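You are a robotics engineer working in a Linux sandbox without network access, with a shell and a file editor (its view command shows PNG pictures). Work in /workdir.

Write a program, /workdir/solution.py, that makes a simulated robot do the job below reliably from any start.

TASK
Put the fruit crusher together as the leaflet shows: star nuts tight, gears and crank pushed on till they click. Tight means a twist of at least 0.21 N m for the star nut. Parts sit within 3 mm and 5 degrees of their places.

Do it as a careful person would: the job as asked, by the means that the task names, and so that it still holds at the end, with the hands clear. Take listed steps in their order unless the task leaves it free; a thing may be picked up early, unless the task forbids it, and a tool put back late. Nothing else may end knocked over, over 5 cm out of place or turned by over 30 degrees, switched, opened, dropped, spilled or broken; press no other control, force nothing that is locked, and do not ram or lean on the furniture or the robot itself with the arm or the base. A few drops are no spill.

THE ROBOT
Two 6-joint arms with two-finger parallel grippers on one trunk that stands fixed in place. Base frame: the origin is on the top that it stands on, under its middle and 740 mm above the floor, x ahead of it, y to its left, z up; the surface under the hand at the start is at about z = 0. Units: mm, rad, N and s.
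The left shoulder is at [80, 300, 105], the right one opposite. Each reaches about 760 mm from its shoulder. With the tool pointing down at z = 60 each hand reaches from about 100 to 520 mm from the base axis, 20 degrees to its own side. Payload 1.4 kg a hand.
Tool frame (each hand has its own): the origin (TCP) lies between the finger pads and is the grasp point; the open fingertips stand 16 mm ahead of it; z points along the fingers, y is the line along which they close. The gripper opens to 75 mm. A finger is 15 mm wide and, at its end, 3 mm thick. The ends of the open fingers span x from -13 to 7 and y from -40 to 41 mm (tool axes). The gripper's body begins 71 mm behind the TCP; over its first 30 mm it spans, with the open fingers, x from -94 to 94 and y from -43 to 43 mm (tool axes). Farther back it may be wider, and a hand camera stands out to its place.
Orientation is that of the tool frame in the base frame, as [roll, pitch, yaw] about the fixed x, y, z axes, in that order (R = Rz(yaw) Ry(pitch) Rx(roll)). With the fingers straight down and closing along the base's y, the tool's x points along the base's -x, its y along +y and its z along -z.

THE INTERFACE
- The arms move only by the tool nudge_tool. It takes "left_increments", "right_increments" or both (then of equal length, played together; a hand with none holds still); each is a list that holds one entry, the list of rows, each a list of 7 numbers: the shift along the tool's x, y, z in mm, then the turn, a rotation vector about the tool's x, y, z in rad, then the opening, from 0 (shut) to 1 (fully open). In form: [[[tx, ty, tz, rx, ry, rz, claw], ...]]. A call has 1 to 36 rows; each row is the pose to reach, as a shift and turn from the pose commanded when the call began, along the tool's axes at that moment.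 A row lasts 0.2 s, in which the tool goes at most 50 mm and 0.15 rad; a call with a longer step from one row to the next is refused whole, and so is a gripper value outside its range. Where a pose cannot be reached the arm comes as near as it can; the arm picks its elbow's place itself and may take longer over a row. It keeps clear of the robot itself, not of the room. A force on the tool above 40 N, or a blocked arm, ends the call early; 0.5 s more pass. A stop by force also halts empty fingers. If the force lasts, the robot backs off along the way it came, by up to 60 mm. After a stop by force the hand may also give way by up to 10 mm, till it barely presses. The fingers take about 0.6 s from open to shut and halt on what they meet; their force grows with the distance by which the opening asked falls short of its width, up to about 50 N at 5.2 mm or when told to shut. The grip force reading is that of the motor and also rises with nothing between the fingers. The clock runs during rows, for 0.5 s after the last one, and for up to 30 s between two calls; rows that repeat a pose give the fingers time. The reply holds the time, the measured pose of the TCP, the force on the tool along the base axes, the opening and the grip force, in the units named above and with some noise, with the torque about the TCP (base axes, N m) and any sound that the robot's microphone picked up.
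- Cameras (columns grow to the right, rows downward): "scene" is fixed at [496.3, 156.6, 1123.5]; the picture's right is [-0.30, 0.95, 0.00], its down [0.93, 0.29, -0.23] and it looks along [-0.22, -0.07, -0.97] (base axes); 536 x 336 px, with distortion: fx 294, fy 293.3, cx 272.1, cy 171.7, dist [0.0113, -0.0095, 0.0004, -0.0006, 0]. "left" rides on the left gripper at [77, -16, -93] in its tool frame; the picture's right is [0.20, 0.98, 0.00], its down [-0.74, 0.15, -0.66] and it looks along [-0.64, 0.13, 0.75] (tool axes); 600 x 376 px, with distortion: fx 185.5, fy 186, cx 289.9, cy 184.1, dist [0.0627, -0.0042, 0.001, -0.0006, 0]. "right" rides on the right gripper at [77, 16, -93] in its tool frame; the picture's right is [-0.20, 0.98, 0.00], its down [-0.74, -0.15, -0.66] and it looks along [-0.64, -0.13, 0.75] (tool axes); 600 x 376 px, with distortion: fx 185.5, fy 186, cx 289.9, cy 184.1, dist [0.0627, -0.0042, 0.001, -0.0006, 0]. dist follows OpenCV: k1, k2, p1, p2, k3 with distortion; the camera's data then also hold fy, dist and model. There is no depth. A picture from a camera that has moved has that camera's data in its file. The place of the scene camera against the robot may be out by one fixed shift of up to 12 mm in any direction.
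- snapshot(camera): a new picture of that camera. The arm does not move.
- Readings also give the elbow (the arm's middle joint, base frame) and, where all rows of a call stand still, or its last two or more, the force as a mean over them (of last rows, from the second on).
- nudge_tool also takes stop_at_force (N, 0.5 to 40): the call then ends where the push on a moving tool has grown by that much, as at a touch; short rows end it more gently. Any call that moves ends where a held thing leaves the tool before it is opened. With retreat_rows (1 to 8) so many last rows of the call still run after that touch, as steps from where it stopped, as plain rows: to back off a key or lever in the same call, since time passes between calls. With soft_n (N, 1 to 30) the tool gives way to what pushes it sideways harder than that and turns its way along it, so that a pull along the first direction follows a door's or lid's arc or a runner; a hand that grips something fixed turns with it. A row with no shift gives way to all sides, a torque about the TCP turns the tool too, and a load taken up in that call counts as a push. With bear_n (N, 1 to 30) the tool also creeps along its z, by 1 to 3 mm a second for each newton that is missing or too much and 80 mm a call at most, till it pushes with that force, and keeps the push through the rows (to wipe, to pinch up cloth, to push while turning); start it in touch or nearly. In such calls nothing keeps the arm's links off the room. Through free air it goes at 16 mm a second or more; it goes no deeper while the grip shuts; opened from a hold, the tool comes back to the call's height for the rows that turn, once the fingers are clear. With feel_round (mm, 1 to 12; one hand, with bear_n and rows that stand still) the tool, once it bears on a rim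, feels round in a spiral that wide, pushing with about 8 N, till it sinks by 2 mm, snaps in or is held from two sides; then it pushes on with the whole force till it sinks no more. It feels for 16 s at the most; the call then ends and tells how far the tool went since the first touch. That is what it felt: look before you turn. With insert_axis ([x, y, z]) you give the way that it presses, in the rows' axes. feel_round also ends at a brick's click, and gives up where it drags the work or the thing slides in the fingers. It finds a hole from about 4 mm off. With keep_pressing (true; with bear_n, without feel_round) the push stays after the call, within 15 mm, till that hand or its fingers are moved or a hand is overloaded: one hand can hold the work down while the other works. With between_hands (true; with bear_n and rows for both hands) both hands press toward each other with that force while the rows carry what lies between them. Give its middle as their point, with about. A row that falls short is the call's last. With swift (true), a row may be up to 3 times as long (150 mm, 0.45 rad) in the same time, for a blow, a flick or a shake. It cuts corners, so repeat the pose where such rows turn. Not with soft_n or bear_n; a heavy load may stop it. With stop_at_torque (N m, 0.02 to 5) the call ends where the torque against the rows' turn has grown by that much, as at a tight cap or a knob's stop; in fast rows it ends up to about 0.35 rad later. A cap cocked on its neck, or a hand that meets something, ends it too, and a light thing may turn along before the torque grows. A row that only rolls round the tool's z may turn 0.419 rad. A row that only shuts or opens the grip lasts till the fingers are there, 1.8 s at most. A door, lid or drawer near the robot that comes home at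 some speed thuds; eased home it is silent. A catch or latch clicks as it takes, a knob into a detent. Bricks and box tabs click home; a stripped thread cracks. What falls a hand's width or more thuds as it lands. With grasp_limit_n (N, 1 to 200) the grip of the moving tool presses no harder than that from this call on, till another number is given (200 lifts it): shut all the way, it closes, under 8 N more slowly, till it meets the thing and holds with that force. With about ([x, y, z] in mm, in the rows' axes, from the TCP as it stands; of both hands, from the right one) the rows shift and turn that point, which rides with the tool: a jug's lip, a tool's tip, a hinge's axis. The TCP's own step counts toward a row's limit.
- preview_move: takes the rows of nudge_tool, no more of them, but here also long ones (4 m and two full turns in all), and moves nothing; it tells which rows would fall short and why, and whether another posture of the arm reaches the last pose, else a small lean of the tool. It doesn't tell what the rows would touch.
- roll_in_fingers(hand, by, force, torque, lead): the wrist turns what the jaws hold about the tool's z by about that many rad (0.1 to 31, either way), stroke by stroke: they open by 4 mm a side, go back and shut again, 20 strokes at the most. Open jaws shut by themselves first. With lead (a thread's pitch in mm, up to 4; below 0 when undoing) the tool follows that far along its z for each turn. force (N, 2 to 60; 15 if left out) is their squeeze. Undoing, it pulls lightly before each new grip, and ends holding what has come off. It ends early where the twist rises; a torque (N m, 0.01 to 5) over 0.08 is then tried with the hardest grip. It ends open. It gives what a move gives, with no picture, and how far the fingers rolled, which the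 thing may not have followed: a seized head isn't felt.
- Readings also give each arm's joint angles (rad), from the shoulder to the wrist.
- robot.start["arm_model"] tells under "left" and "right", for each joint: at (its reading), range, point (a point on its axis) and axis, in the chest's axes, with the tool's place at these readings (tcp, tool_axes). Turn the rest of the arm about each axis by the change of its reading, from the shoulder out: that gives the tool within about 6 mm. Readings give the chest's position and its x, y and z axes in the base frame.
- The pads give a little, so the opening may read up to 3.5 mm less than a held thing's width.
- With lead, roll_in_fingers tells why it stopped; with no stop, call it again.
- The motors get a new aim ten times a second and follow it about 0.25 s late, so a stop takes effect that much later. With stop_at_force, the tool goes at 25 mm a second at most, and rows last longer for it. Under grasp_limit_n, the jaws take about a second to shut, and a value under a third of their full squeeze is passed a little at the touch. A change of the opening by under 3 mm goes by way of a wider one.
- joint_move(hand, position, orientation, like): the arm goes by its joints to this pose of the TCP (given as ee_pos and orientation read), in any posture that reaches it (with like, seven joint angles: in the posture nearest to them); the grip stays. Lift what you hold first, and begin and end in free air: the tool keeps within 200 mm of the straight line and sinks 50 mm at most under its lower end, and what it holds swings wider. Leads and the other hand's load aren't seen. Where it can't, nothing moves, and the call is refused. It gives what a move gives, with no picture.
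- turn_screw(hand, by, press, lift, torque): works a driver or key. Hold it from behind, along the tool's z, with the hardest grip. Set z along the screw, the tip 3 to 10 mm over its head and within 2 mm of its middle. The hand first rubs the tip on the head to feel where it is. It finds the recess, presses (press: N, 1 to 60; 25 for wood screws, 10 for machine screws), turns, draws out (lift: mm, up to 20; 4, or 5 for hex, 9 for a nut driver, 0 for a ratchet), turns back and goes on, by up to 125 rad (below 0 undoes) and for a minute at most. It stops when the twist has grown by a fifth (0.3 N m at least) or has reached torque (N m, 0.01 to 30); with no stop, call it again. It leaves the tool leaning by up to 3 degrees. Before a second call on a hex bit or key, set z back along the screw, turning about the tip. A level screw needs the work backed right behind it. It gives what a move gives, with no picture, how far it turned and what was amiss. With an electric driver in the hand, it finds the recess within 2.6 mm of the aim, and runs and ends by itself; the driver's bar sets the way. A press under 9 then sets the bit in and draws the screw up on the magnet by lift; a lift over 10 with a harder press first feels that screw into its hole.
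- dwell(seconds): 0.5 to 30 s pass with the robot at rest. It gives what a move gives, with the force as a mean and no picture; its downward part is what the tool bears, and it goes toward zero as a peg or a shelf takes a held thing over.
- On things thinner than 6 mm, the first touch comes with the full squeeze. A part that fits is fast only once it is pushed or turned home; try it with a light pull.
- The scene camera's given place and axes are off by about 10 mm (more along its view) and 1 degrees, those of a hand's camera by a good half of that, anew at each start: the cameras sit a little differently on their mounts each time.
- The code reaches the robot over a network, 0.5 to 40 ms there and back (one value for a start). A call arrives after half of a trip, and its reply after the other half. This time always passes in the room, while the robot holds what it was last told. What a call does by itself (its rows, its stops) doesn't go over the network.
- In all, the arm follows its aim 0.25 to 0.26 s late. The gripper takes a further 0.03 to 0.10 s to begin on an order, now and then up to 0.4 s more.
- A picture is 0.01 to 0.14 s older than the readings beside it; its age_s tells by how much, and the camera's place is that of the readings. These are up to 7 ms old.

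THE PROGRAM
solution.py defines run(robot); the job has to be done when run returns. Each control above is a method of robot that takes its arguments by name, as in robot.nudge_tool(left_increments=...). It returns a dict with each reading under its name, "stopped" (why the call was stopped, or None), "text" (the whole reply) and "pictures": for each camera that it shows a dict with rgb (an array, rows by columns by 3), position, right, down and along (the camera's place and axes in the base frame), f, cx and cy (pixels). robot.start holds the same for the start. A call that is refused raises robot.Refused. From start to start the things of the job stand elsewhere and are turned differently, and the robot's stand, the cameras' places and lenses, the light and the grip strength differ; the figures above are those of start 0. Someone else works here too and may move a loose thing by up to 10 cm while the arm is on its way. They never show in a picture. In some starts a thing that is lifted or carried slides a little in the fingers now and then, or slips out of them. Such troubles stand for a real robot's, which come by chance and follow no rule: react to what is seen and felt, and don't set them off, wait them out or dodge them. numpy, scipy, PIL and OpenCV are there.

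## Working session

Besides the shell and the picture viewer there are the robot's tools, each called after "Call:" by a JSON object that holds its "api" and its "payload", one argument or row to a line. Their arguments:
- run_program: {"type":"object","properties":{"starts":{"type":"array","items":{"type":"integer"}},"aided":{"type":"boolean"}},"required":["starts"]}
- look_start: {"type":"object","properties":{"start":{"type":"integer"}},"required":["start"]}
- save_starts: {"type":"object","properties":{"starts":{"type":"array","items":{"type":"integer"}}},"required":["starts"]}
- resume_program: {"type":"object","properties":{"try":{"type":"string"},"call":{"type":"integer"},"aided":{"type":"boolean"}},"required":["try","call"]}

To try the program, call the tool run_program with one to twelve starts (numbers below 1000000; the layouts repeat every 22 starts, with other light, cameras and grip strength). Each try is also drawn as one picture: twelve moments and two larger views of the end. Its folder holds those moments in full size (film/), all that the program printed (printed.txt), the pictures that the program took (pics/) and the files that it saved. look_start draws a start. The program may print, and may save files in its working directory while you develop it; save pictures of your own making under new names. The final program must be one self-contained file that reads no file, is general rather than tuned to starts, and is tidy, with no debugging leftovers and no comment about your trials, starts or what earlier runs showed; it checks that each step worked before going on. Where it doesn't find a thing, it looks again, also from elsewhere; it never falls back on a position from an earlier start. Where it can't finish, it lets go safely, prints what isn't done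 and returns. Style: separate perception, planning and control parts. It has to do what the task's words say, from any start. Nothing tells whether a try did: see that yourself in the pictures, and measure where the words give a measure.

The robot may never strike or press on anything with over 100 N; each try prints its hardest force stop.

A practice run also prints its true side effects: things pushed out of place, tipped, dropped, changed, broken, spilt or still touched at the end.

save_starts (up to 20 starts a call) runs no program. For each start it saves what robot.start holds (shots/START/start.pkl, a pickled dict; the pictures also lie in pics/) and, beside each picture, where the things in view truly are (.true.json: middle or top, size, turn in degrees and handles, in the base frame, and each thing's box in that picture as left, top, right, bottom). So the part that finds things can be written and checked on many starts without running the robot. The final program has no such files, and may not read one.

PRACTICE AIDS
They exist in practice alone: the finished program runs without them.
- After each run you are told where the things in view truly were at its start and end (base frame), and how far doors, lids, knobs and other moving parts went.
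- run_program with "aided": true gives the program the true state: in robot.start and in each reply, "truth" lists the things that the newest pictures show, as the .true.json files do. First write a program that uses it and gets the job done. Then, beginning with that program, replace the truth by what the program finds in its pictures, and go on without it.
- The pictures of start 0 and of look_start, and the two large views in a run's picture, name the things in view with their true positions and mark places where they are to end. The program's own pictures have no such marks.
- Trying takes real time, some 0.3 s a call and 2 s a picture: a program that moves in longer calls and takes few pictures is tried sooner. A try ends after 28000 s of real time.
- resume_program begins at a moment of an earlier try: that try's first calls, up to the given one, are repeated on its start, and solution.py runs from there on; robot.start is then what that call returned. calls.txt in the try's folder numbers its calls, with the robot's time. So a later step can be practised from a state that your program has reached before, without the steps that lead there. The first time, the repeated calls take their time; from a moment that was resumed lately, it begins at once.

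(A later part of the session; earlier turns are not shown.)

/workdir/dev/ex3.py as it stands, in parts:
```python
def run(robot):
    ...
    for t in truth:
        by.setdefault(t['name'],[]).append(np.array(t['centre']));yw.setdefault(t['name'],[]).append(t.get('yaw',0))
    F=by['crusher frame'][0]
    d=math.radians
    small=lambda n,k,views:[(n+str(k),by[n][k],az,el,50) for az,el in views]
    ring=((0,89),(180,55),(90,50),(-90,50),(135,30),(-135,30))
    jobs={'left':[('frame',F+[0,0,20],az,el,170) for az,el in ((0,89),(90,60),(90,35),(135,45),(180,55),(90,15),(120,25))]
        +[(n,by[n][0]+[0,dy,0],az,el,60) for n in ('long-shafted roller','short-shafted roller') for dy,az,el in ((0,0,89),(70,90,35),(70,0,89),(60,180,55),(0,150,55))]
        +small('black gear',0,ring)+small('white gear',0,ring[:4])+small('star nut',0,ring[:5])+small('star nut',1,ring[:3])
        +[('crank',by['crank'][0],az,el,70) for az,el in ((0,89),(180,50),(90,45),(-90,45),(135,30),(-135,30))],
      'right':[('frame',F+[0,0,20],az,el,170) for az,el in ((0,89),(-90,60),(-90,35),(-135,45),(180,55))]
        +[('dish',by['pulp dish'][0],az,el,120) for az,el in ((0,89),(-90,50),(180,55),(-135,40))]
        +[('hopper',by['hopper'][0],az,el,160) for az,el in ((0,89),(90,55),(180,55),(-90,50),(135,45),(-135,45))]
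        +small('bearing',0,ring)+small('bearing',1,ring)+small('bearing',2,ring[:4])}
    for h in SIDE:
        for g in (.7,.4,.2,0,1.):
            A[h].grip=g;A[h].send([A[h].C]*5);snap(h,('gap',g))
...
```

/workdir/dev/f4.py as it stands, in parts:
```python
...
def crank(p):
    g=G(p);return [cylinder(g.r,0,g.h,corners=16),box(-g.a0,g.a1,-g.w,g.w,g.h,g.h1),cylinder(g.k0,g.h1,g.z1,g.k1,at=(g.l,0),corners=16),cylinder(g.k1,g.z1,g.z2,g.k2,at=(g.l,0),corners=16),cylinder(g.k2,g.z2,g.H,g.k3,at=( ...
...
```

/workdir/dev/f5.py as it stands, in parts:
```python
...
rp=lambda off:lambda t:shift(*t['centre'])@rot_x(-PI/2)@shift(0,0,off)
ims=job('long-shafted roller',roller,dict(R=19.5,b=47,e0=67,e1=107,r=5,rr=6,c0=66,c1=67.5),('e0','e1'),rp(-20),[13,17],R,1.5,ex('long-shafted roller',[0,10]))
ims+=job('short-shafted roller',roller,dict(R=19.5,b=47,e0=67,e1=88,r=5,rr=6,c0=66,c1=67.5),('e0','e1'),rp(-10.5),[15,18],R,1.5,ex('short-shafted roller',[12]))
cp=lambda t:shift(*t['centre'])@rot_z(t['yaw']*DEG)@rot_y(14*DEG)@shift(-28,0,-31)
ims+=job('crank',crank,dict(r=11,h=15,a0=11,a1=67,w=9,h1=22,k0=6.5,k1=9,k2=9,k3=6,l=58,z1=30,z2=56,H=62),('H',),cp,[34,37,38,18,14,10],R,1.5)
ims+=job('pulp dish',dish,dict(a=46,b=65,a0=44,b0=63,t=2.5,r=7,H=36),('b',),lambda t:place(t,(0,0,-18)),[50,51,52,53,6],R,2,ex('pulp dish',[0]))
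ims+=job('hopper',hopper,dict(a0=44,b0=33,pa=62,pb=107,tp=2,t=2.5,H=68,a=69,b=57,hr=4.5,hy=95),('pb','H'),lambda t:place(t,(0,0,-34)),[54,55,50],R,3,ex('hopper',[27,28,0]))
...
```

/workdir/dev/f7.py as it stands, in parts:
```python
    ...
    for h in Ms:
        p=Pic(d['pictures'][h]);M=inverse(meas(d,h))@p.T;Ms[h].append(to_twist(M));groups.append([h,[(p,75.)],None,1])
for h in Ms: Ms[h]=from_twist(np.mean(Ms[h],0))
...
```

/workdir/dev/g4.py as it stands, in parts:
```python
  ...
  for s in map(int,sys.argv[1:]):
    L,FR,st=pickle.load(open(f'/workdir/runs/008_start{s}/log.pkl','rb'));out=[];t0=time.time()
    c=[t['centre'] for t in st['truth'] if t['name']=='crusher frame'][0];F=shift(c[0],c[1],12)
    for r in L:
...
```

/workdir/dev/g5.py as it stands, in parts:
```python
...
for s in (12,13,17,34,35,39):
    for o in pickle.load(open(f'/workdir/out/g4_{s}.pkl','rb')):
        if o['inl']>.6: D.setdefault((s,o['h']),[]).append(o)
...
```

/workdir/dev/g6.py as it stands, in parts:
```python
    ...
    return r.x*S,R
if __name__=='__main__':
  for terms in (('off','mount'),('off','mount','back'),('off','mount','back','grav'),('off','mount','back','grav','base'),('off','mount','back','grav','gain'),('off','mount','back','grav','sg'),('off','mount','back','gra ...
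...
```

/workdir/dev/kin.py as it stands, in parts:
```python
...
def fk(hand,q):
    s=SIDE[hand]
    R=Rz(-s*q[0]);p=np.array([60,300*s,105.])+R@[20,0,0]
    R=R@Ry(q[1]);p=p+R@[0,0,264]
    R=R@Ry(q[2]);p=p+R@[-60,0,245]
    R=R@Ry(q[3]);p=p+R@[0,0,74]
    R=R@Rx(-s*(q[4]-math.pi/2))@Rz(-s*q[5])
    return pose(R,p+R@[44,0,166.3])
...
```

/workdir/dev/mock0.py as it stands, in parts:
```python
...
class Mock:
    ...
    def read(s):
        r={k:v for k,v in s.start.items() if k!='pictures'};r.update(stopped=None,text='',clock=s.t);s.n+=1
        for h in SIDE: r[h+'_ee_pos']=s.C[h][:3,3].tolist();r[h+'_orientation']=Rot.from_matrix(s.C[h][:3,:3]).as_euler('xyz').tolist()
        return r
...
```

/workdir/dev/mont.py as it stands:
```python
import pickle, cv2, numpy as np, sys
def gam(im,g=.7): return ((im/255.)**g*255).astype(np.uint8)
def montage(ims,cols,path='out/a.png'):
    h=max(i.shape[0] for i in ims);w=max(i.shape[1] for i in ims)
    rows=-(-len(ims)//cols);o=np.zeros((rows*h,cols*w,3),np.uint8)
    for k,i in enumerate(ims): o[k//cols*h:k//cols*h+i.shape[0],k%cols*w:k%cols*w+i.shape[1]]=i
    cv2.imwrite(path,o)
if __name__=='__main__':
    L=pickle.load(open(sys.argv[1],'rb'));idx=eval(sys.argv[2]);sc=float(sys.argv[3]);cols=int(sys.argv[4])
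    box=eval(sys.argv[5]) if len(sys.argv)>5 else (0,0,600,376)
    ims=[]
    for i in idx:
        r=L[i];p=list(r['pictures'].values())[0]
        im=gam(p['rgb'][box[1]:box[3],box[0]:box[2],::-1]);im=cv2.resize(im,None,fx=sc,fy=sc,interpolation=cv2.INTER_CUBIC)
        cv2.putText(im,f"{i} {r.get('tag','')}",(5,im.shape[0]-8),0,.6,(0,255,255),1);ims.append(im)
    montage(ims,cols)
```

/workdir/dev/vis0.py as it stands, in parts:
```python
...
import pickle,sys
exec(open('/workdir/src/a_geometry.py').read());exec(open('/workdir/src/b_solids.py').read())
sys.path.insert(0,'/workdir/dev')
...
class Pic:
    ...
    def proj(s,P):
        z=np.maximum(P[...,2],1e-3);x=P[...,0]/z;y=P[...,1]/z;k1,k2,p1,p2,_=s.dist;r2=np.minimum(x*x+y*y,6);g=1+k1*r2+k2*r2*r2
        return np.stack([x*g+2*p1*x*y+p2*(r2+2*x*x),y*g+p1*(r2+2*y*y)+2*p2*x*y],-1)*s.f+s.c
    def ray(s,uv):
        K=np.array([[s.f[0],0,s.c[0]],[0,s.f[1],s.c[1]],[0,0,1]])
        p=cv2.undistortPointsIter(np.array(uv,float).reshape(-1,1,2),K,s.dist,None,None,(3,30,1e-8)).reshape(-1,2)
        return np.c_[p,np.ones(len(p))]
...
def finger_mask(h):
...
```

View /workdir/out/a.png

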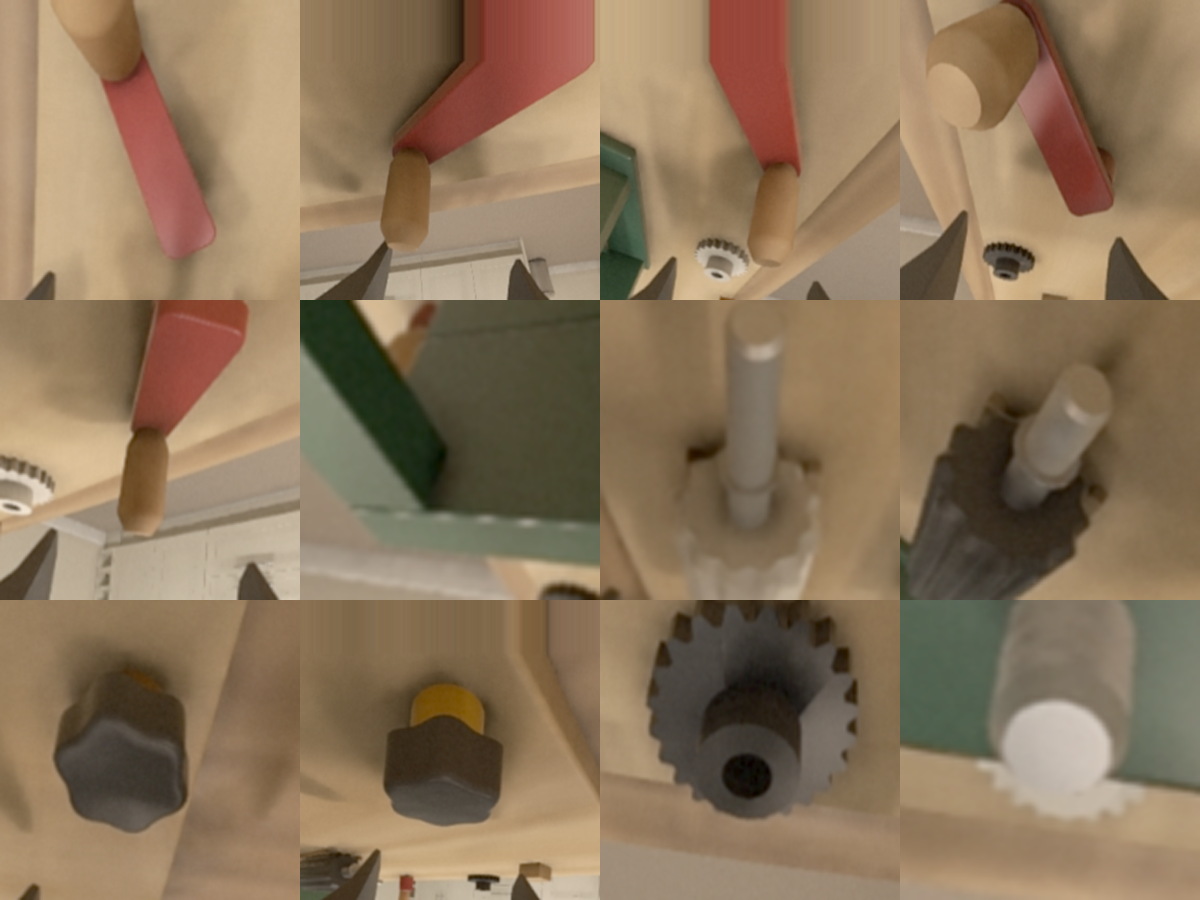

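```bash
cd /workdir; cp src/b_solids.py dev/old_solids.py; sed -i "s#/workdir/src/b_solids.py#/workdir/dev/old_solids.py#" dev/vis0.py
cat > src/a_geometry.py <<'E'
"""Assembles the fruit crusher: dish, bearings, rollers, hopper, star nuts, gears, crank."""
import functools
import itertools
import math
from dataclasses import dataclass, field

import cv2
import numpy as np
from scipy.spatial.transform import Rotation

cv2.setNumThreads(1)

# ======================================================================
# Geometry: poses are 4 x 4 matrices, lengths are mm, angles are rad
# ======================================================================

X, Y, Z = np.eye(3)
PI = math.pi
DEG = PI / 180


def unit(v):
    v = np.asarray(v, float)
    return v / np.maximum(np.linalg.norm(v, axis=-1, keepdims=True), 1e-12)


def norm(v):
    return float(np.linalg.norm(v))


def wrap(angle, period=2 * PI):
    return (angle + period / 2) % period - period / 2


def pose(rotation=None, position=(0, 0, 0)):
    t = np.eye(4)
    if rotation is not None:
        t[:3, :3] = rotation
    t[:3, 3] = position
    return t


def shift(x=0.0, y=0.0, z=0.0):
    return pose(None, (x, y, z))


def turn(vector):
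    return pose(cv2.Rodrigues(np.asarray(vector, float))[0])


def turn_about(axis, angles):
    """Turns about axis number 0, 1 or 2: one pose for each of the angles."""
    i, j = (axis + 1) % 3, (axis + 2) % 3
    t = np.zeros(np.shape(angles) + (4, 4))
    t[..., axis, axis] = t[..., 3, 3] = 1
    t[..., i, i] = t[..., j, j] = np.cos(angles)
    t[..., j, i] = np.sin(angles)
    t[..., i, j] = -t[..., j, i]
    return t


rot_x, rot_y, rot_z = (functools.partial(turn_about, axis) for axis in range(3))


def inverse(t):
    return np.linalg.inv(t)


def apply(t, points):
    """The points, moved by a pose or by each of a stack of poses."""
    points = np.asarray(points, float)
    offset = t[..., :3, 3] if points.ndim == 1 else t[..., None, :3, 3]
    return points @ np.swapaxes(t[..., :3, :3], -1, -2) + offset


def rotation_vector(t):
    r = t[:3, :3]
    v = np.array([r[2, 1] - r[1, 2], r[0, 2] - r[2, 0], r[1, 0] - r[0, 1]]) / 2
    sine, cosine = math.sqrt(v @ v), (r[0, 0] + r[1, 1] + r[2, 2] - 1) / 2
    if cosine < -0.9:
        return Rotation.from_matrix(r).as_rotvec()
    return v * (math.atan2(sine, cosine) / sine if sine > 1e-9 else 1.0)


def from_twist(v):
    """The pose that is shifted by v[:3] and turned by the rotation vector v[3:]."""
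    t = turn(v[3:])
    t[:3, 3] = v[:3]
    return t


def to_twist(t):
    return np.concatenate([t[:3, 3], rotation_vector(t)])


def adjoint(t):
    """Carries small twists from the axes of t into the axes that t is given in."""
    r, (x, y, z) = t[:3, :3], t[:3, 3]
    a = np.zeros((6, 6))
    a[:3, :3] = a[3:, 3:] = r
    a[:3, 3:] = np.array([[0, -z, y], [z, 0, -x], [-y, x, 0]]) @ r
    return a


def difference(a, b):
    """Distance and angle between two poses."""
    v = to_twist(inverse(a) @ b)
    return norm(v[:3]), norm(v[3:])


def between(a, b, fraction):
    return a @ from_twist(to_twist(inverse(a) @ b) * fraction)


def moved(t, offset):
    """The pose t (or a stack of them), shifted along the axes that it is given in."""
    t = t.copy()
    t[..., :3, 3] += offset
    return t


def turned(t, vector, about):
    """The pose t, turned by a rotation vector about a point."""
    return shift(*about) @ turn(vector) @ shift(*-np.asarray(about)) @ t


def axes_pose(z, x, position=(0, 0, 0)):
    """The pose with this z axis whose x axis is nearest to x."""
    z = unit(z)
    x = unit(np.asarray(x, float) - z * np.dot(x, z))
    return pose(np.column_stack([x, np.cross(z, x), z]), position)


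def heading(angle):
    return np.array([math.cos(angle), math.sin(angle), 0.0])


def yaw_of(v):
    return math.atan2(v[1], v[0])


def angle_between(a, b):
    return math.acos(np.clip(unit(a) @ unit(b), -1, 1))


def turn_onto(a, b):
    """The shortest rotation vector that takes direction a to direction b."""
    return unit(np.cross(a, b)) * angle_between(a, b)


E
cat > src/b_solids.py <<'E'
# ======================================================================
# Shapes: every thing is a union of convex solids
# ======================================================================

class Solid:
    """The convex solid between two polygons with equally many corners.

    A smooth one shows no edges along its side; crispness weighs its edges in a fit.
    """

    def __init__(self, first, second, tint=None, smooth=False, crispness=1.0):
        a, b, n = np.array(first, float), np.array(second, float), len(first)
        self.first, self.second, self.tint, self.crispness = a, b, tint, crispness
        self.corners = np.vstack([a, b])
        a_next, b_next = np.roll(a, -1, 0), np.roll(b, -1, 0)
        normals = unit(np.vstack([np.cross(b_next - a, b - a_next),
                                  np.cross(a - a[0], a_next - a[0]).sum(0),
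                                  np.cross(b - b[0], b_next - b[0]).sum(0)]))
        middles = np.vstack([(a + a_next + b + b_next) / 4, a.mean(0), b.mean(0)])
        self.normals = normals * np.sign(((middles - self.corners.mean(0)) * normals).sum(1))[:, None]
        self.offsets = (self.normals * middles).sum(1)
        side = np.arange(n)
        self.starts, self.ends = np.vstack([a, b, a]), np.vstack([a_next, b_next, b])
        self.faces = np.vstack([np.c_[side, side * 0 + n], np.c_[side, side * 0 + n + 1], np.c_[side, side - 1] % n])
        self.sharp = np.r_[np.ones(2 * n, bool), np.full(n, not smooth)]

    def skin(self, spacing):
        """Points all over the surface, no farther apart than spacing."""
        def patch(p, q, r, s):
            u = np.linspace(0, 1, int(max(norm(q - p), norm(s - r)) / spacing) + 2)[:, None, None]
            v = np.linspace(0, 1, int(max(norm(r - p), norm(s - q)) / spacing) + 2)[:, None]
            return ((p + u * (q - p)) * (1 - v) + (r + u * (s - r)) * v).reshape(-1, 3)

        a, b = self.first, self.second
        sides = [patch(a[i - 1], a[i], b[i - 1], b[i]) for i in range(len(a))]
        caps = [patch(c[i], c[i + 1], c[-1 - i], c[-2 - i]) for c in (a, b) for i in range((len(a) - 1) // 2)]
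        return np.vstack(sides + caps)


def prism(outline, z0, z1, top=None, **look):
    top = outline if top is None else top
    return Solid(np.c_[outline, np.full(len(outline), z0)], np.c_[top, np.full(len(top), z1)], **look)


def rectangle(x0, x1, y0, y1):
    return np.array([[x0, y0], [x1, y0], [x1, y1], [x0, y1]], float)


def rounded(half_x, half_y, radius):
    return np.array([np.array([sx * (half_x - radius), sy * (half_y - radius)]) + radius * heading(a)[:2]
                     for k, (sx, sy) in enumerate(((1, 1), (-1, 1), (-1, -1), (1, -1)))
                     for a in (k + np.array([0, 0.5, 1])) * PI / 2])


def box(x0, x1, y0, y1, z0, z1, **look):
    return prism(rectangle(x0, x1, y0, y1), z0, z1, **look)


def circle(radius, corners):
    a = np.arange(corners) * 2 * PI / corners
    return 2 * radius / (1 + math.cos(PI / corners)) * np.c_[np.cos(a), np.sin(a)]


def cylinder(radius, z0, z1, top_radius=None, at=(0, 0), corners=16, **look):
    return prism(circle(radius, corners) + at, z0, z1, circle(top_radius or radius, corners) + at,
                 smooth=True, **look)


def walls(inner, outer, z0, z1, inner_top=None, outer_top=None, **look):
    """The solids that fill the space between two closed outlines."""
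    inner_top = inner if inner_top is None else inner_top
    outer_top = outer if outer_top is None else outer_top
    return [prism([inner[i - 1], inner[i], outer[i], outer[i - 1]], z0, z1,
                  [inner_top[i - 1], inner_top[i], outer_top[i], outer_top[i - 1]], **look)
            for i in range(len(inner))]


@dataclass
class Edges:
    """Points along edges, with the normals of the two faces that meet at each."""
    points: np.ndarray
    directions: np.ndarray
    normals: np.ndarray
    lengths: np.ndarray
    sharp: np.ndarray
    crispness: np.ndarray
    tints: np.ndarray

    def __getitem__(self, which):
        return Edges(*(values[which] for values in vars(self).values()))

    @staticmethod
    def joined(parts):
        return Edges(*(np.concatenate(values) for values in zip(*(vars(p).values() for p in parts))))

    @staticmethod
    def of_solid(solid, spacing):
        spans = solid.ends - solid.starts
        lengths = np.linalg.norm(spans, axis=1)
        counts = np.maximum(np.round(lengths / spacing), 1).astype(int)
        edge = np.repeat(np.arange(len(spans)), counts)
        fraction = np.concatenate([(np.arange(n) + 0.5) / n for n in counts])
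        return Edges(solid.starts[edge] + fraction[:, None] * spans[edge], unit(spans)[edge],
                     solid.normals[solid.faces][edge], (lengths / counts)[edge], solid.sharp[edge],
                     np.full(len(edge), solid.crispness), np.full(len(edge), TINTS.index(solid.tint)))

    @staticmethod
    def of_hole(x, y, z, radius, facing):
        """The rim of a hole in a face that looks along +z or -z."""
        a = np.arange(16) * PI / 8
        return Edges(np.c_[x + radius * np.cos(a), y + radius * np.sin(a), np.full(16, z)],
                     np.c_[-np.sin(a), np.cos(a), 0 * a], np.tile(facing * Z, (16, 2, 1)),
                     np.full(16, radius * PI / 8), np.ones(16, bool), np.ones(16), np.zeros(16, int))


TINTS = [None, "green", "brass", "white", "black", "red", "grey"]


class Shape:
    """Solids and holes, with edge points for fitting and skin points for clearance."""

    def __init__(self, solids, spacing, holes=()):
        self.solids, self.spacing, self.holes = solids, spacing, holes
        self.corners = np.vstack([s.corners for s in solids])
        self.low, self.high = self.corners.min(0), self.corners.max(0)
        self.middle = (self.low + self.high) / 2
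        self.radius = np.linalg.norm(self.corners - self.middle, axis=1).max()
        self.planes = [np.array([np.c_[s.normals, -s.offsets] for s in solids if len(s.normals) == n], np.float32)
                       for n in sorted({len(s.normals) for s in solids})]

    def _distances(self, points):
        """For each solid, a lower bound of each point's distance to it; below zero inside."""
        columns = np.vstack([points.T, np.ones(len(points))]).astype(np.float32)
        return np.vstack([(planes.reshape(-1, 4) @ columns).reshape(*planes.shape[:2], -1).max(1)
                          for planes in self.planes])

    def outside_by(self, points):
        return self._distances(points).min(0)

    @functools.cached_property
    def edges(self):
        """All edges but those that are buried, or are only a seam in a flat face."""
        edges = Edges.joined([Edges.of_solid(s, self.spacing) for s in self.solids])
        first, across = edges.normals[:, 0], np.cross(edges.directions, edges.normals[:, 0])
        filled = sum(self.outside_by(edges.points + 0.2 * (math.cos(a) * first + math.sin(a) * across)) < 1e-3
                     for a in (np.arange(16) + 0.5) * PI / 8)
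        alone = (self._distances(edges.points) < 0.05).sum(0) == 1
        creases = edges[(filled < 15) & (alone | (np.abs(filled - 8) > 1))]
        return Edges.joined([creases] + [Edges.of_hole(*hole) for hole in self.holes])

    @functools.cached_property
    def skin(self):
        spacing = 3 * self.spacing
        points = np.vstack([self.corners] + [s.skin(spacing) for s in self.solids])
        points = points[self.outside_by(points) > -0.1]
        return points[np.unique(np.floor(points / (0.7 * spacing)), axis=0, return_index=True)[1]]

    def hides(self, eye, points, margin):
        """Which points lie behind the shape, grown by margin, as seen from the eye."""
        rays = points - eye
        along = np.clip(rays @ (self.middle - eye) / (rays * rays).sum(1), 0, 1)
        near = np.linalg.norm(eye + along[:, None] * rays - self.middle, axis=1) < self.radius + 2 * abs(margin)
        if near.any():
            columns, hit = rays[near].T.astype(np.float32), False
            for planes in self.planes:
                rate = (planes[..., :3].reshape(-1, 3) @ columns).reshape(*planes.shape[:2], -1) + np.float32(1e-7)
                crossing = (margin - planes @ np.append(eye, 1)).astype(np.float32)[..., None] / rate
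                enters = np.where(rate < 0, crossing, 0).max(1)
                leaves = np.where(rate > 0, crossing, 1).min(1)
                hit = hit | (np.maximum(enters, 0) < np.minimum(leaves, 1)).any(0)
            near[near] = hit
        return near

    def edges_seen_from(self, eye):
        """The edges that are in sight, and which of them lie on an outline."""
        edges = self.edges
        facing = np.einsum("nkj,nj->nk", edges.normals, eye - edges.points) > 0
        outline = facing[:, 0] != facing[:, 1]
        index = np.flatnonzero(outline | (edges.sharp & facing[:, 0]))
        index = index[~self.hides(eye, edges.points[index], -0.08)]
        return edges[index], outline[index]


E
cat > src/c_models.py <<'E'
# ======================================================================
# Models of the crusher's parts and of the hands
# ======================================================================

BOARD_TOP = 12.0
WALL_MIDDLE, WALL_TOP, SLOT_FLOOR, SLOT_X = 56.15, 104.3, 69.0, 22.0
STUD_X, STUD_TOP, AXLE_HEIGHT, PLATE = 95.0, 116.0, 82.0, 2.0
COLLAR, SHORT_END, LONG_END = 68.0, 88.0, 107.0
SIGNS = (1, -1)


def span(sign, a, b):
    return sorted((sign * a, sign * b))


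def frame_shape():
    """x runs along the frame, y toward the side of the gears."""
    solids = [box(-108, 108, -75, 75, 0, 7, tint="green")]
    for s in SIGNS:
        y = span(s, 50.3, 62)
        solids += [box(-105.3, 105.3, *y, 7, SLOT_FLOOR, tint="green"),
                   box(*span(s, 85, 105.3), -50.3, 50.3, 94, WALL_TOP, tint="green"),
                   box(*span(s, 68.5, 72.5), -50.3, 50.3, 7, 13, tint="green"),
                   cylinder(3.15, WALL_TOP, STUD_TOP, at=(s * STUD_X, 0), corners=12)]
        solids += [box(*x, *y, SLOT_FLOOR, WALL_TOP, tint="green")
                   for x in ((-105.3, -32.65), (-11.35, 11.35), (32.65, 105.3))]
    return Shape(solids, 3.0)


def board_shape():
    """The origin lies in the middle of the top."""
    return Shape([box(-165, 165, -430, 430, -BOARD_TOP, 0)], 8.0)


def dish_shape():
    solids = walls(rounded(59.7, 40, 3.5), rounded(62.2, 42.5, 6), 0, 36, rounded(62.5, 43.5, 3.5),
                   rounded(65, 46, 6), tint="white", smooth=True)
    return Shape(solids + [prism(rounded(59.7, 40, 3.5), 0, 2.5, tint="white", smooth=True, crispness=0.2)], 2.5)


def bearing_shape():
    """x runs through the fork, z up along its prongs."""
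    solids = [box(-8.6, 8.6, -5.4, 5.4, 0, 8, tint="brass")]
    for s in SIGNS:
        prong = [(s * 5.4, 0), (s * 10, 0), (s * 10, 34), (s * 7.8, 34), (s * 5.4, 31)]
        solids.append(Solid([(-8.6, y, z) for y, z in prong], [(8.6, y, z) for y, z in prong], tint="brass"))
        solids += [box(*span(k, 6.5, 8.6), *span(s, 10, 13.1), 0, 34, tint="brass") for k in SIGNS]
    return Shape(solids, 1.2)


def roller_shape(tint, end):
    """z runs from the middle toward the drive end."""
    return Shape([cylinder(19.8, -46.5, 46.5, corners=24, tint=tint, crispness=0.6),
                  cylinder(5, -67, -46.5, corners=12), cylinder(5, 46.5, end, corners=12),
                  cylinder(6.7, COLLAR - 2, COLLAR, corners=12, crispness=0.3)], 1.6)


def hopper_shape():
    def outline(x, y):
        return rectangle(-x, x, -y, y)

    throat = outline(33.8, 43.5)
    solids = walls(throat, outline(107, 61.6), 0, PLATE, tint="grey")
    solids += walls(throat, outline(36.3, 46), PLATE, 68, outline(53.8, 65.7), outline(56.3, 68.2), tint="grey")
    return Shape(solids, 3.0, [(s * STUD_X, 0, PLATE, 4.5, 1) for s in SIGNS])


def nut_shape():
    """The origin lies at the mouth of the thread; a lobe points along x."""
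    lobes = [cylinder(5.5, 10.7, 23, at=9.5 * heading(k * PI / 3)[:2], corners=12, tint="black") for k in range(6)]
    return Shape([cylinder(9.2, 0, 10.7, tint="brass"), cylinder(13.3, 10.7, 23, corners=12, tint="black")] + lobes,
                 1.2, [(0, 0, 0, 3.3, -1)])


def gear_shape(tint):
    """The origin lies at the mouth of the bore on the flat side; z points to the hub."""
    return Shape([cylinder(21.8, 0, 8, corners=24, tint=tint, crispness=0.5), cylinder(11, 8, 20, tint=tint)],
                 1.3, [(0, 0, 20, 5.2, 1), (0, 0, 0, 5.2, -1)])


def crank_shape():
    """The origin lies at the mouth of the bore; x points along the arm, z along the handle."""
    handle = [cylinder(r0, z0, z1, r1, at=(58, 0)) for r0, z0, z1, r1 in
              ((7, 23.5, 30, 9.5), (9.5, 30, 56, 9.5), (9.5, 56, 62, 6))]
    arm = prism(rounded(38.2, 8.9, 2.5) + (28.8, 0), 16.5, 23.5, tint="red", smooth=True)
    return Shape([cylinder(10, 0, 16.5), arm] + handle, 1.4, [(0, 0, 0, 5.2, -1)])


def finger_solids(sign, gap):
    """One finger in the tool's axes, from rows of: z, far edge, inner face, outer face."""
    rows = ((16, -3.6, -0.4, 2.9), (4, -17.3, 0.3, 5.0), (-5, -25.5, 0.8, 6.5), (-12, -31.7, 1.2, 8.3),
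            (-35, -52, 2.5, 17.9), (-60.7, -76, 3.9, 28.6))
    cuts = [[(x, sign * (gap / 2 + y), z) for x, y in ((far, inner), (5.8, inner), (5.8, outer), (far, outer))]
            for z, far, inner, outer in rows]
    return [Solid(a, b, tint="black") for a, b in zip(cuts, cuts[1:])]


def open_fingers_shape():
    """Both fingers, fully open, with only the edges that the hand's own camera sees well."""
    shape = Shape(finger_solids(1, FULL_GAP) + finger_solids(-1, FULL_GAP), 1.5)
    edges = Edges.joined([Edges.of_solid(s, 1.5) for s in shape.solids])
    x, z = edges.points[:, 0], edges.points[:, 2]
    shape.edges = edges[((np.abs(edges.directions[:, 2]) > 0.3) | (z > 15.9)) & ((x > 0) | (z > -35))]
    return shape


def palm_shape():
    return Shape([box(-94, 6, -46, 46, -100, -71), box(-76, 6, -68, 68, -76, -60.7),
                  cylinder(34, -170, -100, at=(-44, 0), corners=8)], 5.0)


FULL_GAP = 75.0
FINGERS = [Shape(finger_solids(s, 0), 1.6) for s in SIGNS]
PALM = palm_shape()


E
cat > src/d_kinematics.py <<'E'
# ======================================================================
# The arms' kinematics
# ======================================================================

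SIDES = {"left": 1.0, "right": -1.0}
JOINT_LOW = np.array([-2.583, -1.536, 0.035, -1.536, 0.035, -2.059])
JOINT_HIGH = np.array([3.019, 2.059, 3.054, 1.536, 3.107, 2.059])
UPPER_ARM, FOREARM, WRIST = np.array([0, 0, 264.0]), np.array([-60, 0, 245.0]), np.array([0, 0, 74.0])
SHOULDER_OUT, TOOL_OUT = 20.0, np.array([44, 0, 166.3])
LINK_MASSES = ((1, (0, 0, 132), 1.24), (2, (-50, 0, 125), 0.85), (3, (-40, 0, 50), 0.46),
               (4, (0, 0, 0), 0.35), (5, (5, 0, 75), 0.75))
LINK_BALLS = ((1, (0, 0, 130)), (1, (0, 0, 200)), (1, (0, 0, 264)), (2, (-45, 0, 60)), (2, (-55, 0, 120)),
              (2, (-60, 0, 180)), (2, (-60, 0, 245)), (3, (-40, 0, 70)), (4, (0, 0, 0)))
LINK_RADIUS = 42.0


def arm_foot(side):
    return np.array([60, 300 * side, 105.0])


def link_poses(side, q):
    """The six links' poses for joint angles q, or for each of a stack of them."""
    q = np.asarray(q)
    steps = ((arm_foot(side), rot_z(-side * q[..., 0])), (SHOULDER_OUT * X, rot_y(q[..., 1])),
             (UPPER_ARM, rot_y(q[..., 2])), (FOREARM, rot_y(q[..., 3])),
             (WRIST, rot_x(-side * (q[..., 4] - PI / 2))), (0, rot_z(-side * q[..., 5])))
    return list(itertools.accumulate((moved(rotation, offset) for offset, rotation in steps), np.matmul))


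def forward(side, q):
    return link_poses(side, q)[5] @ shift(*TOOL_OUT)


def joint_screws(side, q):
    """Each joint's motion as a twist about the origin, in a column."""
    links = link_poses(side, q)
    axes = np.array([link[:3, :3] @ axis for link, axis in zip(links, (-side * Z, Y, Y, Y, -side * X, -side * Z))])
    return np.hstack([np.cross([link[:3, 3] for link in links], axes), axes]).T


def tool_jacobian(side, q):
    """The TCP's shift and turn for each joint's motion, in a column."""
    return adjoint(shift(*-forward(side, q)[:3, 3])) @ joint_screws(side, q)


def gravity_torques(side, q):
    """What the arm's weight does at each joint, in N m."""
    links, screws, torques = link_poses(side, q), joint_screws(side, q), np.zeros(6)
    for link, middle, mass in LINK_MASSES:
        x, y, _ = apply(links[link], middle)
        torques[:link + 1] += (9.81e-3 * mass * np.array([0, 0, -1, -y, x, 0]) @ screws)[:link + 1]
    return torques


def backward(side, tool):
    """The joint angles for a tool pose, or for a stack of them; NaN where the arm is too short."""
    wrist = tool[..., :3, 3] - tool[..., :3, :3] @ TOOL_OUT - arm_foot(side)
    swing = np.arctan2(wrist[..., 1], wrist[..., 0])
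    rest = rot_z(-swing) @ tool
    pitch = wrap(np.arctan2(rest[..., 0, 2], rest[..., 2, 2]) - 2.1) + 2.1
    rest = rot_y(-pitch) @ rest
    yaw = np.arctan2(-rest[..., 1, 2], rest[..., 2, 2])
    rest = rot_x(-yaw) @ rest
    roll = np.arctan2(rest[..., 1, 0], rest[..., 0, 0])
    out = np.hypot(wrist[..., 0], wrist[..., 1]) - SHOULDER_OUT - WRIST[2] * np.sin(pitch)
    up = wrist[..., 2] - WRIST[2] * np.cos(pitch)
    upper, fore = norm(UPPER_ARM), norm(FOREARM)
    cosine = (out ** 2 + up ** 2 - upper ** 2 - fore ** 2) / (2 * upper * fore)
    bend = np.arccos(np.where(np.abs(cosine) <= 1, cosine, np.nan))
    shoulder = np.arctan2(out, up) - np.arctan2(fore * np.sin(bend), upper + fore * np.cos(bend))
    elbow = bend + math.atan2(-FOREARM[0], FOREARM[2])
    return np.stack([-side * swing, shoulder, elbow, pitch - shoulder - elbow, PI / 2 - side * yaw, -side * roll], -1)


WORK_LOW = np.maximum(JOINT_LOW, [-2.2, -1.2, 0.55, -9, 0.2, -9])
WORK_HIGH = np.minimum(JOINT_HIGH, [1.9, 9, 2.75, 9, 2.95, 9])


def joint_room(q):
    """How far the joints are from the ends of their useful ranges; below zero if out of reach."""
    return np.nan_to_num(np.minimum(q - WORK_LOW, WORK_HIGH - q).min(-1), nan=-9.0)


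def camera_mount(side):
    along = np.array([-0.6428, 0.1332 * side, 0.7544])
    return axes_pose(along, (0.2029 * side, 0.9792, 0), (77.4, -16 * side, -94))


E
cat > dev/load.py <<'E'
import glob,sys,pickle,time,json,os
_src=''.join(open(f).read() for f in sorted(glob.glob('/workdir/src/[a-y]_*.py')))
open('/tmp/sol_all.py','w').write(_src)
exec(compile(_src,'/tmp/sol_all.py','exec'))
sys.path.insert(0,'/workdir/dev')
from mont import montage,gam
np.set_printoptions(precision=2,suppress=True,linewidth=200)
E
cd dev; export OMP_NUM_THREADS=1 OPENBLAS_NUM_THREADS=1; python - <<'E'
from load import *
import kin
q=np.random.default_rng(0).uniform(WORK_LOW,WORK_HIGH,(1000,6))
for h,s in SIDES.items():
    T=forward(s,q);print(np.abs(T[3]-kin.fk(h,q[3])).max(),np.mean(np.abs(backward(s,T)-q).max(1)<1e-6))
print(gravity_torques(1,[.9,-.1,1.7,1.07,1.69,.6]))
for n,f in dict(frame=frame_shape,dish=dish_shape,bear=bearing_shape,rol=lambda:roller_shape('white',107),hop=hopper_shape,nut=nut_shape,gear=lambda:gear_shape('white'),crank=crank_shape,fing=lambda:FINGERS[0],palm=palm_shape,of=open_fingers_shape).items():
    t=time.time();s=f();a=len(s.edges.points);b=len(s.skin);t1=time.time();e,o=s.edges_seen_from(np.array([100,150,250.]));print(n,a,b,len(o),round(t1-t,3),round(time.time()-t1,4))
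E
```

```text
1.1368683772161603e-13 0.867
1.1368683772161603e-13 0.867
[ 0.    4.89  5.68  0.85 -0.04 -0.01]
frame 2308 2638 1159 0.023 0.0018
dish 928 742 556 0.016 0.0009
bear 672 420 406 0.009 0.0006
rol 2280 1088 346 0.014 0.0007
hop 1420 1178 828 0.011 0.0008
nut 760 443 161 0.019 0.0006
gear 608 592 255 0.008 0.0005
crank 1148 635 323 0.014 0.0006
fing 382 886 331 0.005 0.0004
palm 462 364 178 0.004 0.0003
of 430 1969 430 0.01 0.0005
```

```bash
cd /workdir/dev; export OMP_NUM_THREADS=1 OPENBLAS_NUM_THREADS=1; cat > h1.py <<'E'
# labelled colours from frame views with known camera poses
from load import *
import vis0
SH={'crusher frame':frame_shape(),'pulp dish':dish_shape(),'bearing':bearing_shape(),'long-shafted roller':roller_shape('white',107),'short-shafted roller':roller_shape('black',88),'hopper':hopper_shape(),'star nut':nut_shape(),'white gear':gear_shape('white'),'black gear':gear_shape('black'),'crank':crank_shape(),'crusher board':board_shape()}
def true_pose(t):
    n=t['name'];T=shift(*t['centre'])@rot_z(t['yaw']*DEG)
    if 'roller' in n: return T@rot_x(-PI/2)@shift(0,0,-20 if 'long' in n else -10.5)
    if n=='crank': return T@rot_y(14*DEG)@shift(-28,0,-31) if t['tilt']==14 else None
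    if t['tilt']>4: return None
    if n=='crusher board': return shift(*t['centre'][:2],12)
    if n in('crusher frame','pulp dish','hopper'): T=T@rot_z(-PI/2)
    if n=='star nut': T=T@rot_z(.19)
    return T@shift(0,0,-t['size'][2]/2)
if __name__=='__main__':
    out=[];ims=[]
    for s in (12,13,17,34,35,39):
        L,FR,st=pickle.load(open(f'/workdir/runs/008_start{s}/log.pkl','rb'));G=pickle.load(open(f'/workdir/out/g4_{s}.pkl','rb'));rows={}
        for k,(r,g) in enumerate(zip(L,G)):
            if g['tag'][0]!='view' or g['inl']<.6: continue
            pic=vis0.Pic(r['pictures'][g['h']]);m=vis0.finger_mask(g['h']);things=[(t['name'],SH[t['name']],true_pose(t)) for t in r['truth'] if t['name'] in SH]
            lab=np.zeros((376,600),np.uint8);names=[None];Ci=inverse(g['cam'])
            order=sorted([x for x in things if x[2] is not None],key=lambda x:-norm(apply(x[2],x[1].middle)-g['cam'][:3,3]))
            v,u=np.mgrid[:376,:600];rays=pic.ray(np.c_[u.ravel(),v.ravel()])@g['cam'][:3,:3].T;e=g['cam'][:3,3];P=e+rays*((12-e[2])/np.minimum(rays[:,2],-1e-3))[:,None];by=g['F'][1,3]+10
            lab[((abs(P[:,0]-330)<160)&(abs(P[:,1]-by)<420)).reshape(376,600)]=1;names.append('board')
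            lab[((P[:,0]>120)&(P[:,0]<535)&(abs(P[:,0]-330)>172)&(abs(P[:,1])<220)).reshape(376,600)]=2;names.append('table')
            for n,sh,T in order:
                if 'board' in n: continue
                for so in sorted(sh.solids,key=lambda so:-norm(apply(T,so.corners.mean(0))-e)):
                    Pc=apply(Ci@T,so.corners)
                    if Pc[:,2].min()<20: continue
                    key=n+':'+str(so.tint)
                    if key not in names: names.append(key)
                    cv2.fillConvexPoly(lab,cv2.convexHull(np.clip(pic.proj(Pc)*8,-1e5,1e5).astype(np.int32)),names.index(key),8,3)
            lab[m]=0;ker=np.ones((5,5),np.uint8);ok=(cv2.erode(lab,ker)==cv2.dilate(lab,ker))
            for i,n in enumerate(names[1:],1):
                px=pic.img[(lab==i)&ok]
                if len(px)>3: rows.setdefault((g['h'],n),[]).append(px[::max(1,len(px)//300)])
            if k in(0,20): ims.append(pic.rgb[:200,:,::-1])
        out.append((s,rows))
    pickle.dump(out,open('/workdir/out/h1.pkl','wb'));montage(ims,2,'/workdir/out/a.png')
    for s,rows in out:
        for h in SIDES:
            m=np.array([np.median(p,0) for p in rows[h,'board']]);print(s,h,np.median(m,0),m.std(0))
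    A={}
    for s,rows in out:
        for (h,n),v in rows.items():
            A.setdefault(n,[]).append(np.log((np.vstack(v)+4)/(np.median(np.vstack(rows[h,'board']),0)+4)))
    for n,v in A.items():
        v=np.vstack(v);f=np.c_[v[:,1],v[:,0]-v[:,1],v[:,2]-v[:,1]];print(f'{n:28s}{len(v):6d}',*np.percentile(f,[3,15,50,85,97],axis=0).T)
E
python h1.py
```

```text
12 left [187.686 146.012  94.501] [16.095 14.134 10.849]
12 right [158.197 121.911  76.2  ] [18.191 16.329 12.415]
13 left [209.694 162.831 109.047] [28.822 24.8   19.565]
13 right [193.167 153.628 109.96 ] [30.653 26.689 21.656]
17 left [173.001 130.918  81.794] [21.085 17.258 12.254]
17 right [186.348 142.738  92.23 ] [28.036 25.333 20.09 ]
34 left [179.376 134.64   91.072] [13.883 11.644  8.822]
34 right [190.2   142.936  95.914] [22.981 19.004 15.289]
35 left [180.01  143.874  96.051] [13.96  12.15   9.603]
35 right [227.564 173.984 113.889] [33.161 28.465 21.241]
39 left [177.97  136.328  93.974] [25.512 21.514 16.408]
39 right [145.409 111.068  76.474] [25.836 22.671 18.112]
board                        51095 [-0.873 -0.411  0.     0.16   0.291] [-0.054 -0.027  0.001  0.047  0.077] [-0.1   -0.053  0.005  0.055  0.084]
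table                        51299 [-0.882 -0.671 -0.41  -0.06   0.099] [-0.064 -0.021  0.096  0.132  0.15 ] [-0.134 -0.1   -0.037  0.113  0.177]
hopper:grey                  32664 [-1.077 -0.768 -0.485 -0.217  0.049] [-0.162 -0.128 -0.085 -0.033  0.019] [0.024 0.136 0.215 0.277 0.32 ]
bearing:brass                36662 [-1.818 -1.31  -0.934 -0.654 -0.336] [0.195 0.296 0.391 0.483 0.626] [-1.383 -1.108 -0.808 -0.484 -0.268]
pulp dish:white              44907 [-0.807 -0.452 -0.041  0.214  0.402] [-0.157 -0.136 -0.108 -0.076 -0.033] [0.108 0.184 0.232 0.271 0.293]
crusher frame:green          50542 [-1.832 -1.469 -0.987 -0.537 -0.219] [-0.81  -0.616 -0.382 -0.255 -0.156] [-0.251 -0.139  0.013  0.176  0.265]
crusher frame:None            9771 [-0.843 -0.652 -0.322  0.086  0.394] [-0.224 -0.148 -0.102 -0.056 -0.038] [0.122 0.156 0.23  0.292 0.33 ]
black gear:black             20398 [-2.458 -1.843 -1.068 -0.644 -0.436] [-0.169 -0.138 -0.094  0.023  0.141] [-0.16   0.067  0.244  0.309  0.348]
crank:None                   15025 [-1.752 -1.255 -0.819 -0.315  0.059] [0.043 0.128 0.247 0.682 0.845] [-0.49  -0.407 -0.224 -0.055  0.179]
crank:red                    15830 [-1.587 -1.192 -0.829 -0.336 -0.137] [0.17  0.335 0.682 0.877 0.991] [-0.445  0.054  0.181  0.266  0.331]
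short-shafted roller:None     7806 [-0.805 -0.566 -0.173  0.229  0.395] [-0.179 -0.156 -0.091 -0.02   0.024] [0.02  0.109 0.23  0.309 0.332]
short-shafted roller:black   32757 [-1.87  -1.584 -1.202 -0.901 -0.686] [-0.147 -0.125 -0.086 -0.011  0.061] [-0.084  0.078  0.223  0.282  0.312]
white gear:white             14631 [-0.816 -0.387  0.158  0.329  0.404] [-0.226 -0.174 -0.136 -0.07  -0.007] [0.049 0.152 0.253 0.277 0.297]
long-shafted roller:None      8773 [-0.759 -0.543 -0.157  0.166  0.371] [-0.171 -0.136 -0.085 -0.029  0.007] [0.061 0.126 0.218 0.288 0.326]
long-shafted roller:white    20768 [-1.008 -0.35   0.05   0.202  0.295] [-0.122 -0.11  -0.091 -0.039  0.025] [-0.027  0.121  0.193  0.22   0.247]
star nut:black               11772 [-1.948 -1.522 -1.209 -0.766 -0.5  ] [-0.145 -0.113 -0.045  0.054  0.138] [-0.168 -0.026  0.166  0.269  0.308]
star nut:brass                  17 [-1.939 -1.874 -1.593 -1.479 -1.412] [0.371 0.382 0.414 0.464 0.494] [-1.557 -1.491 -1.387 -1.231 -1.194]
```

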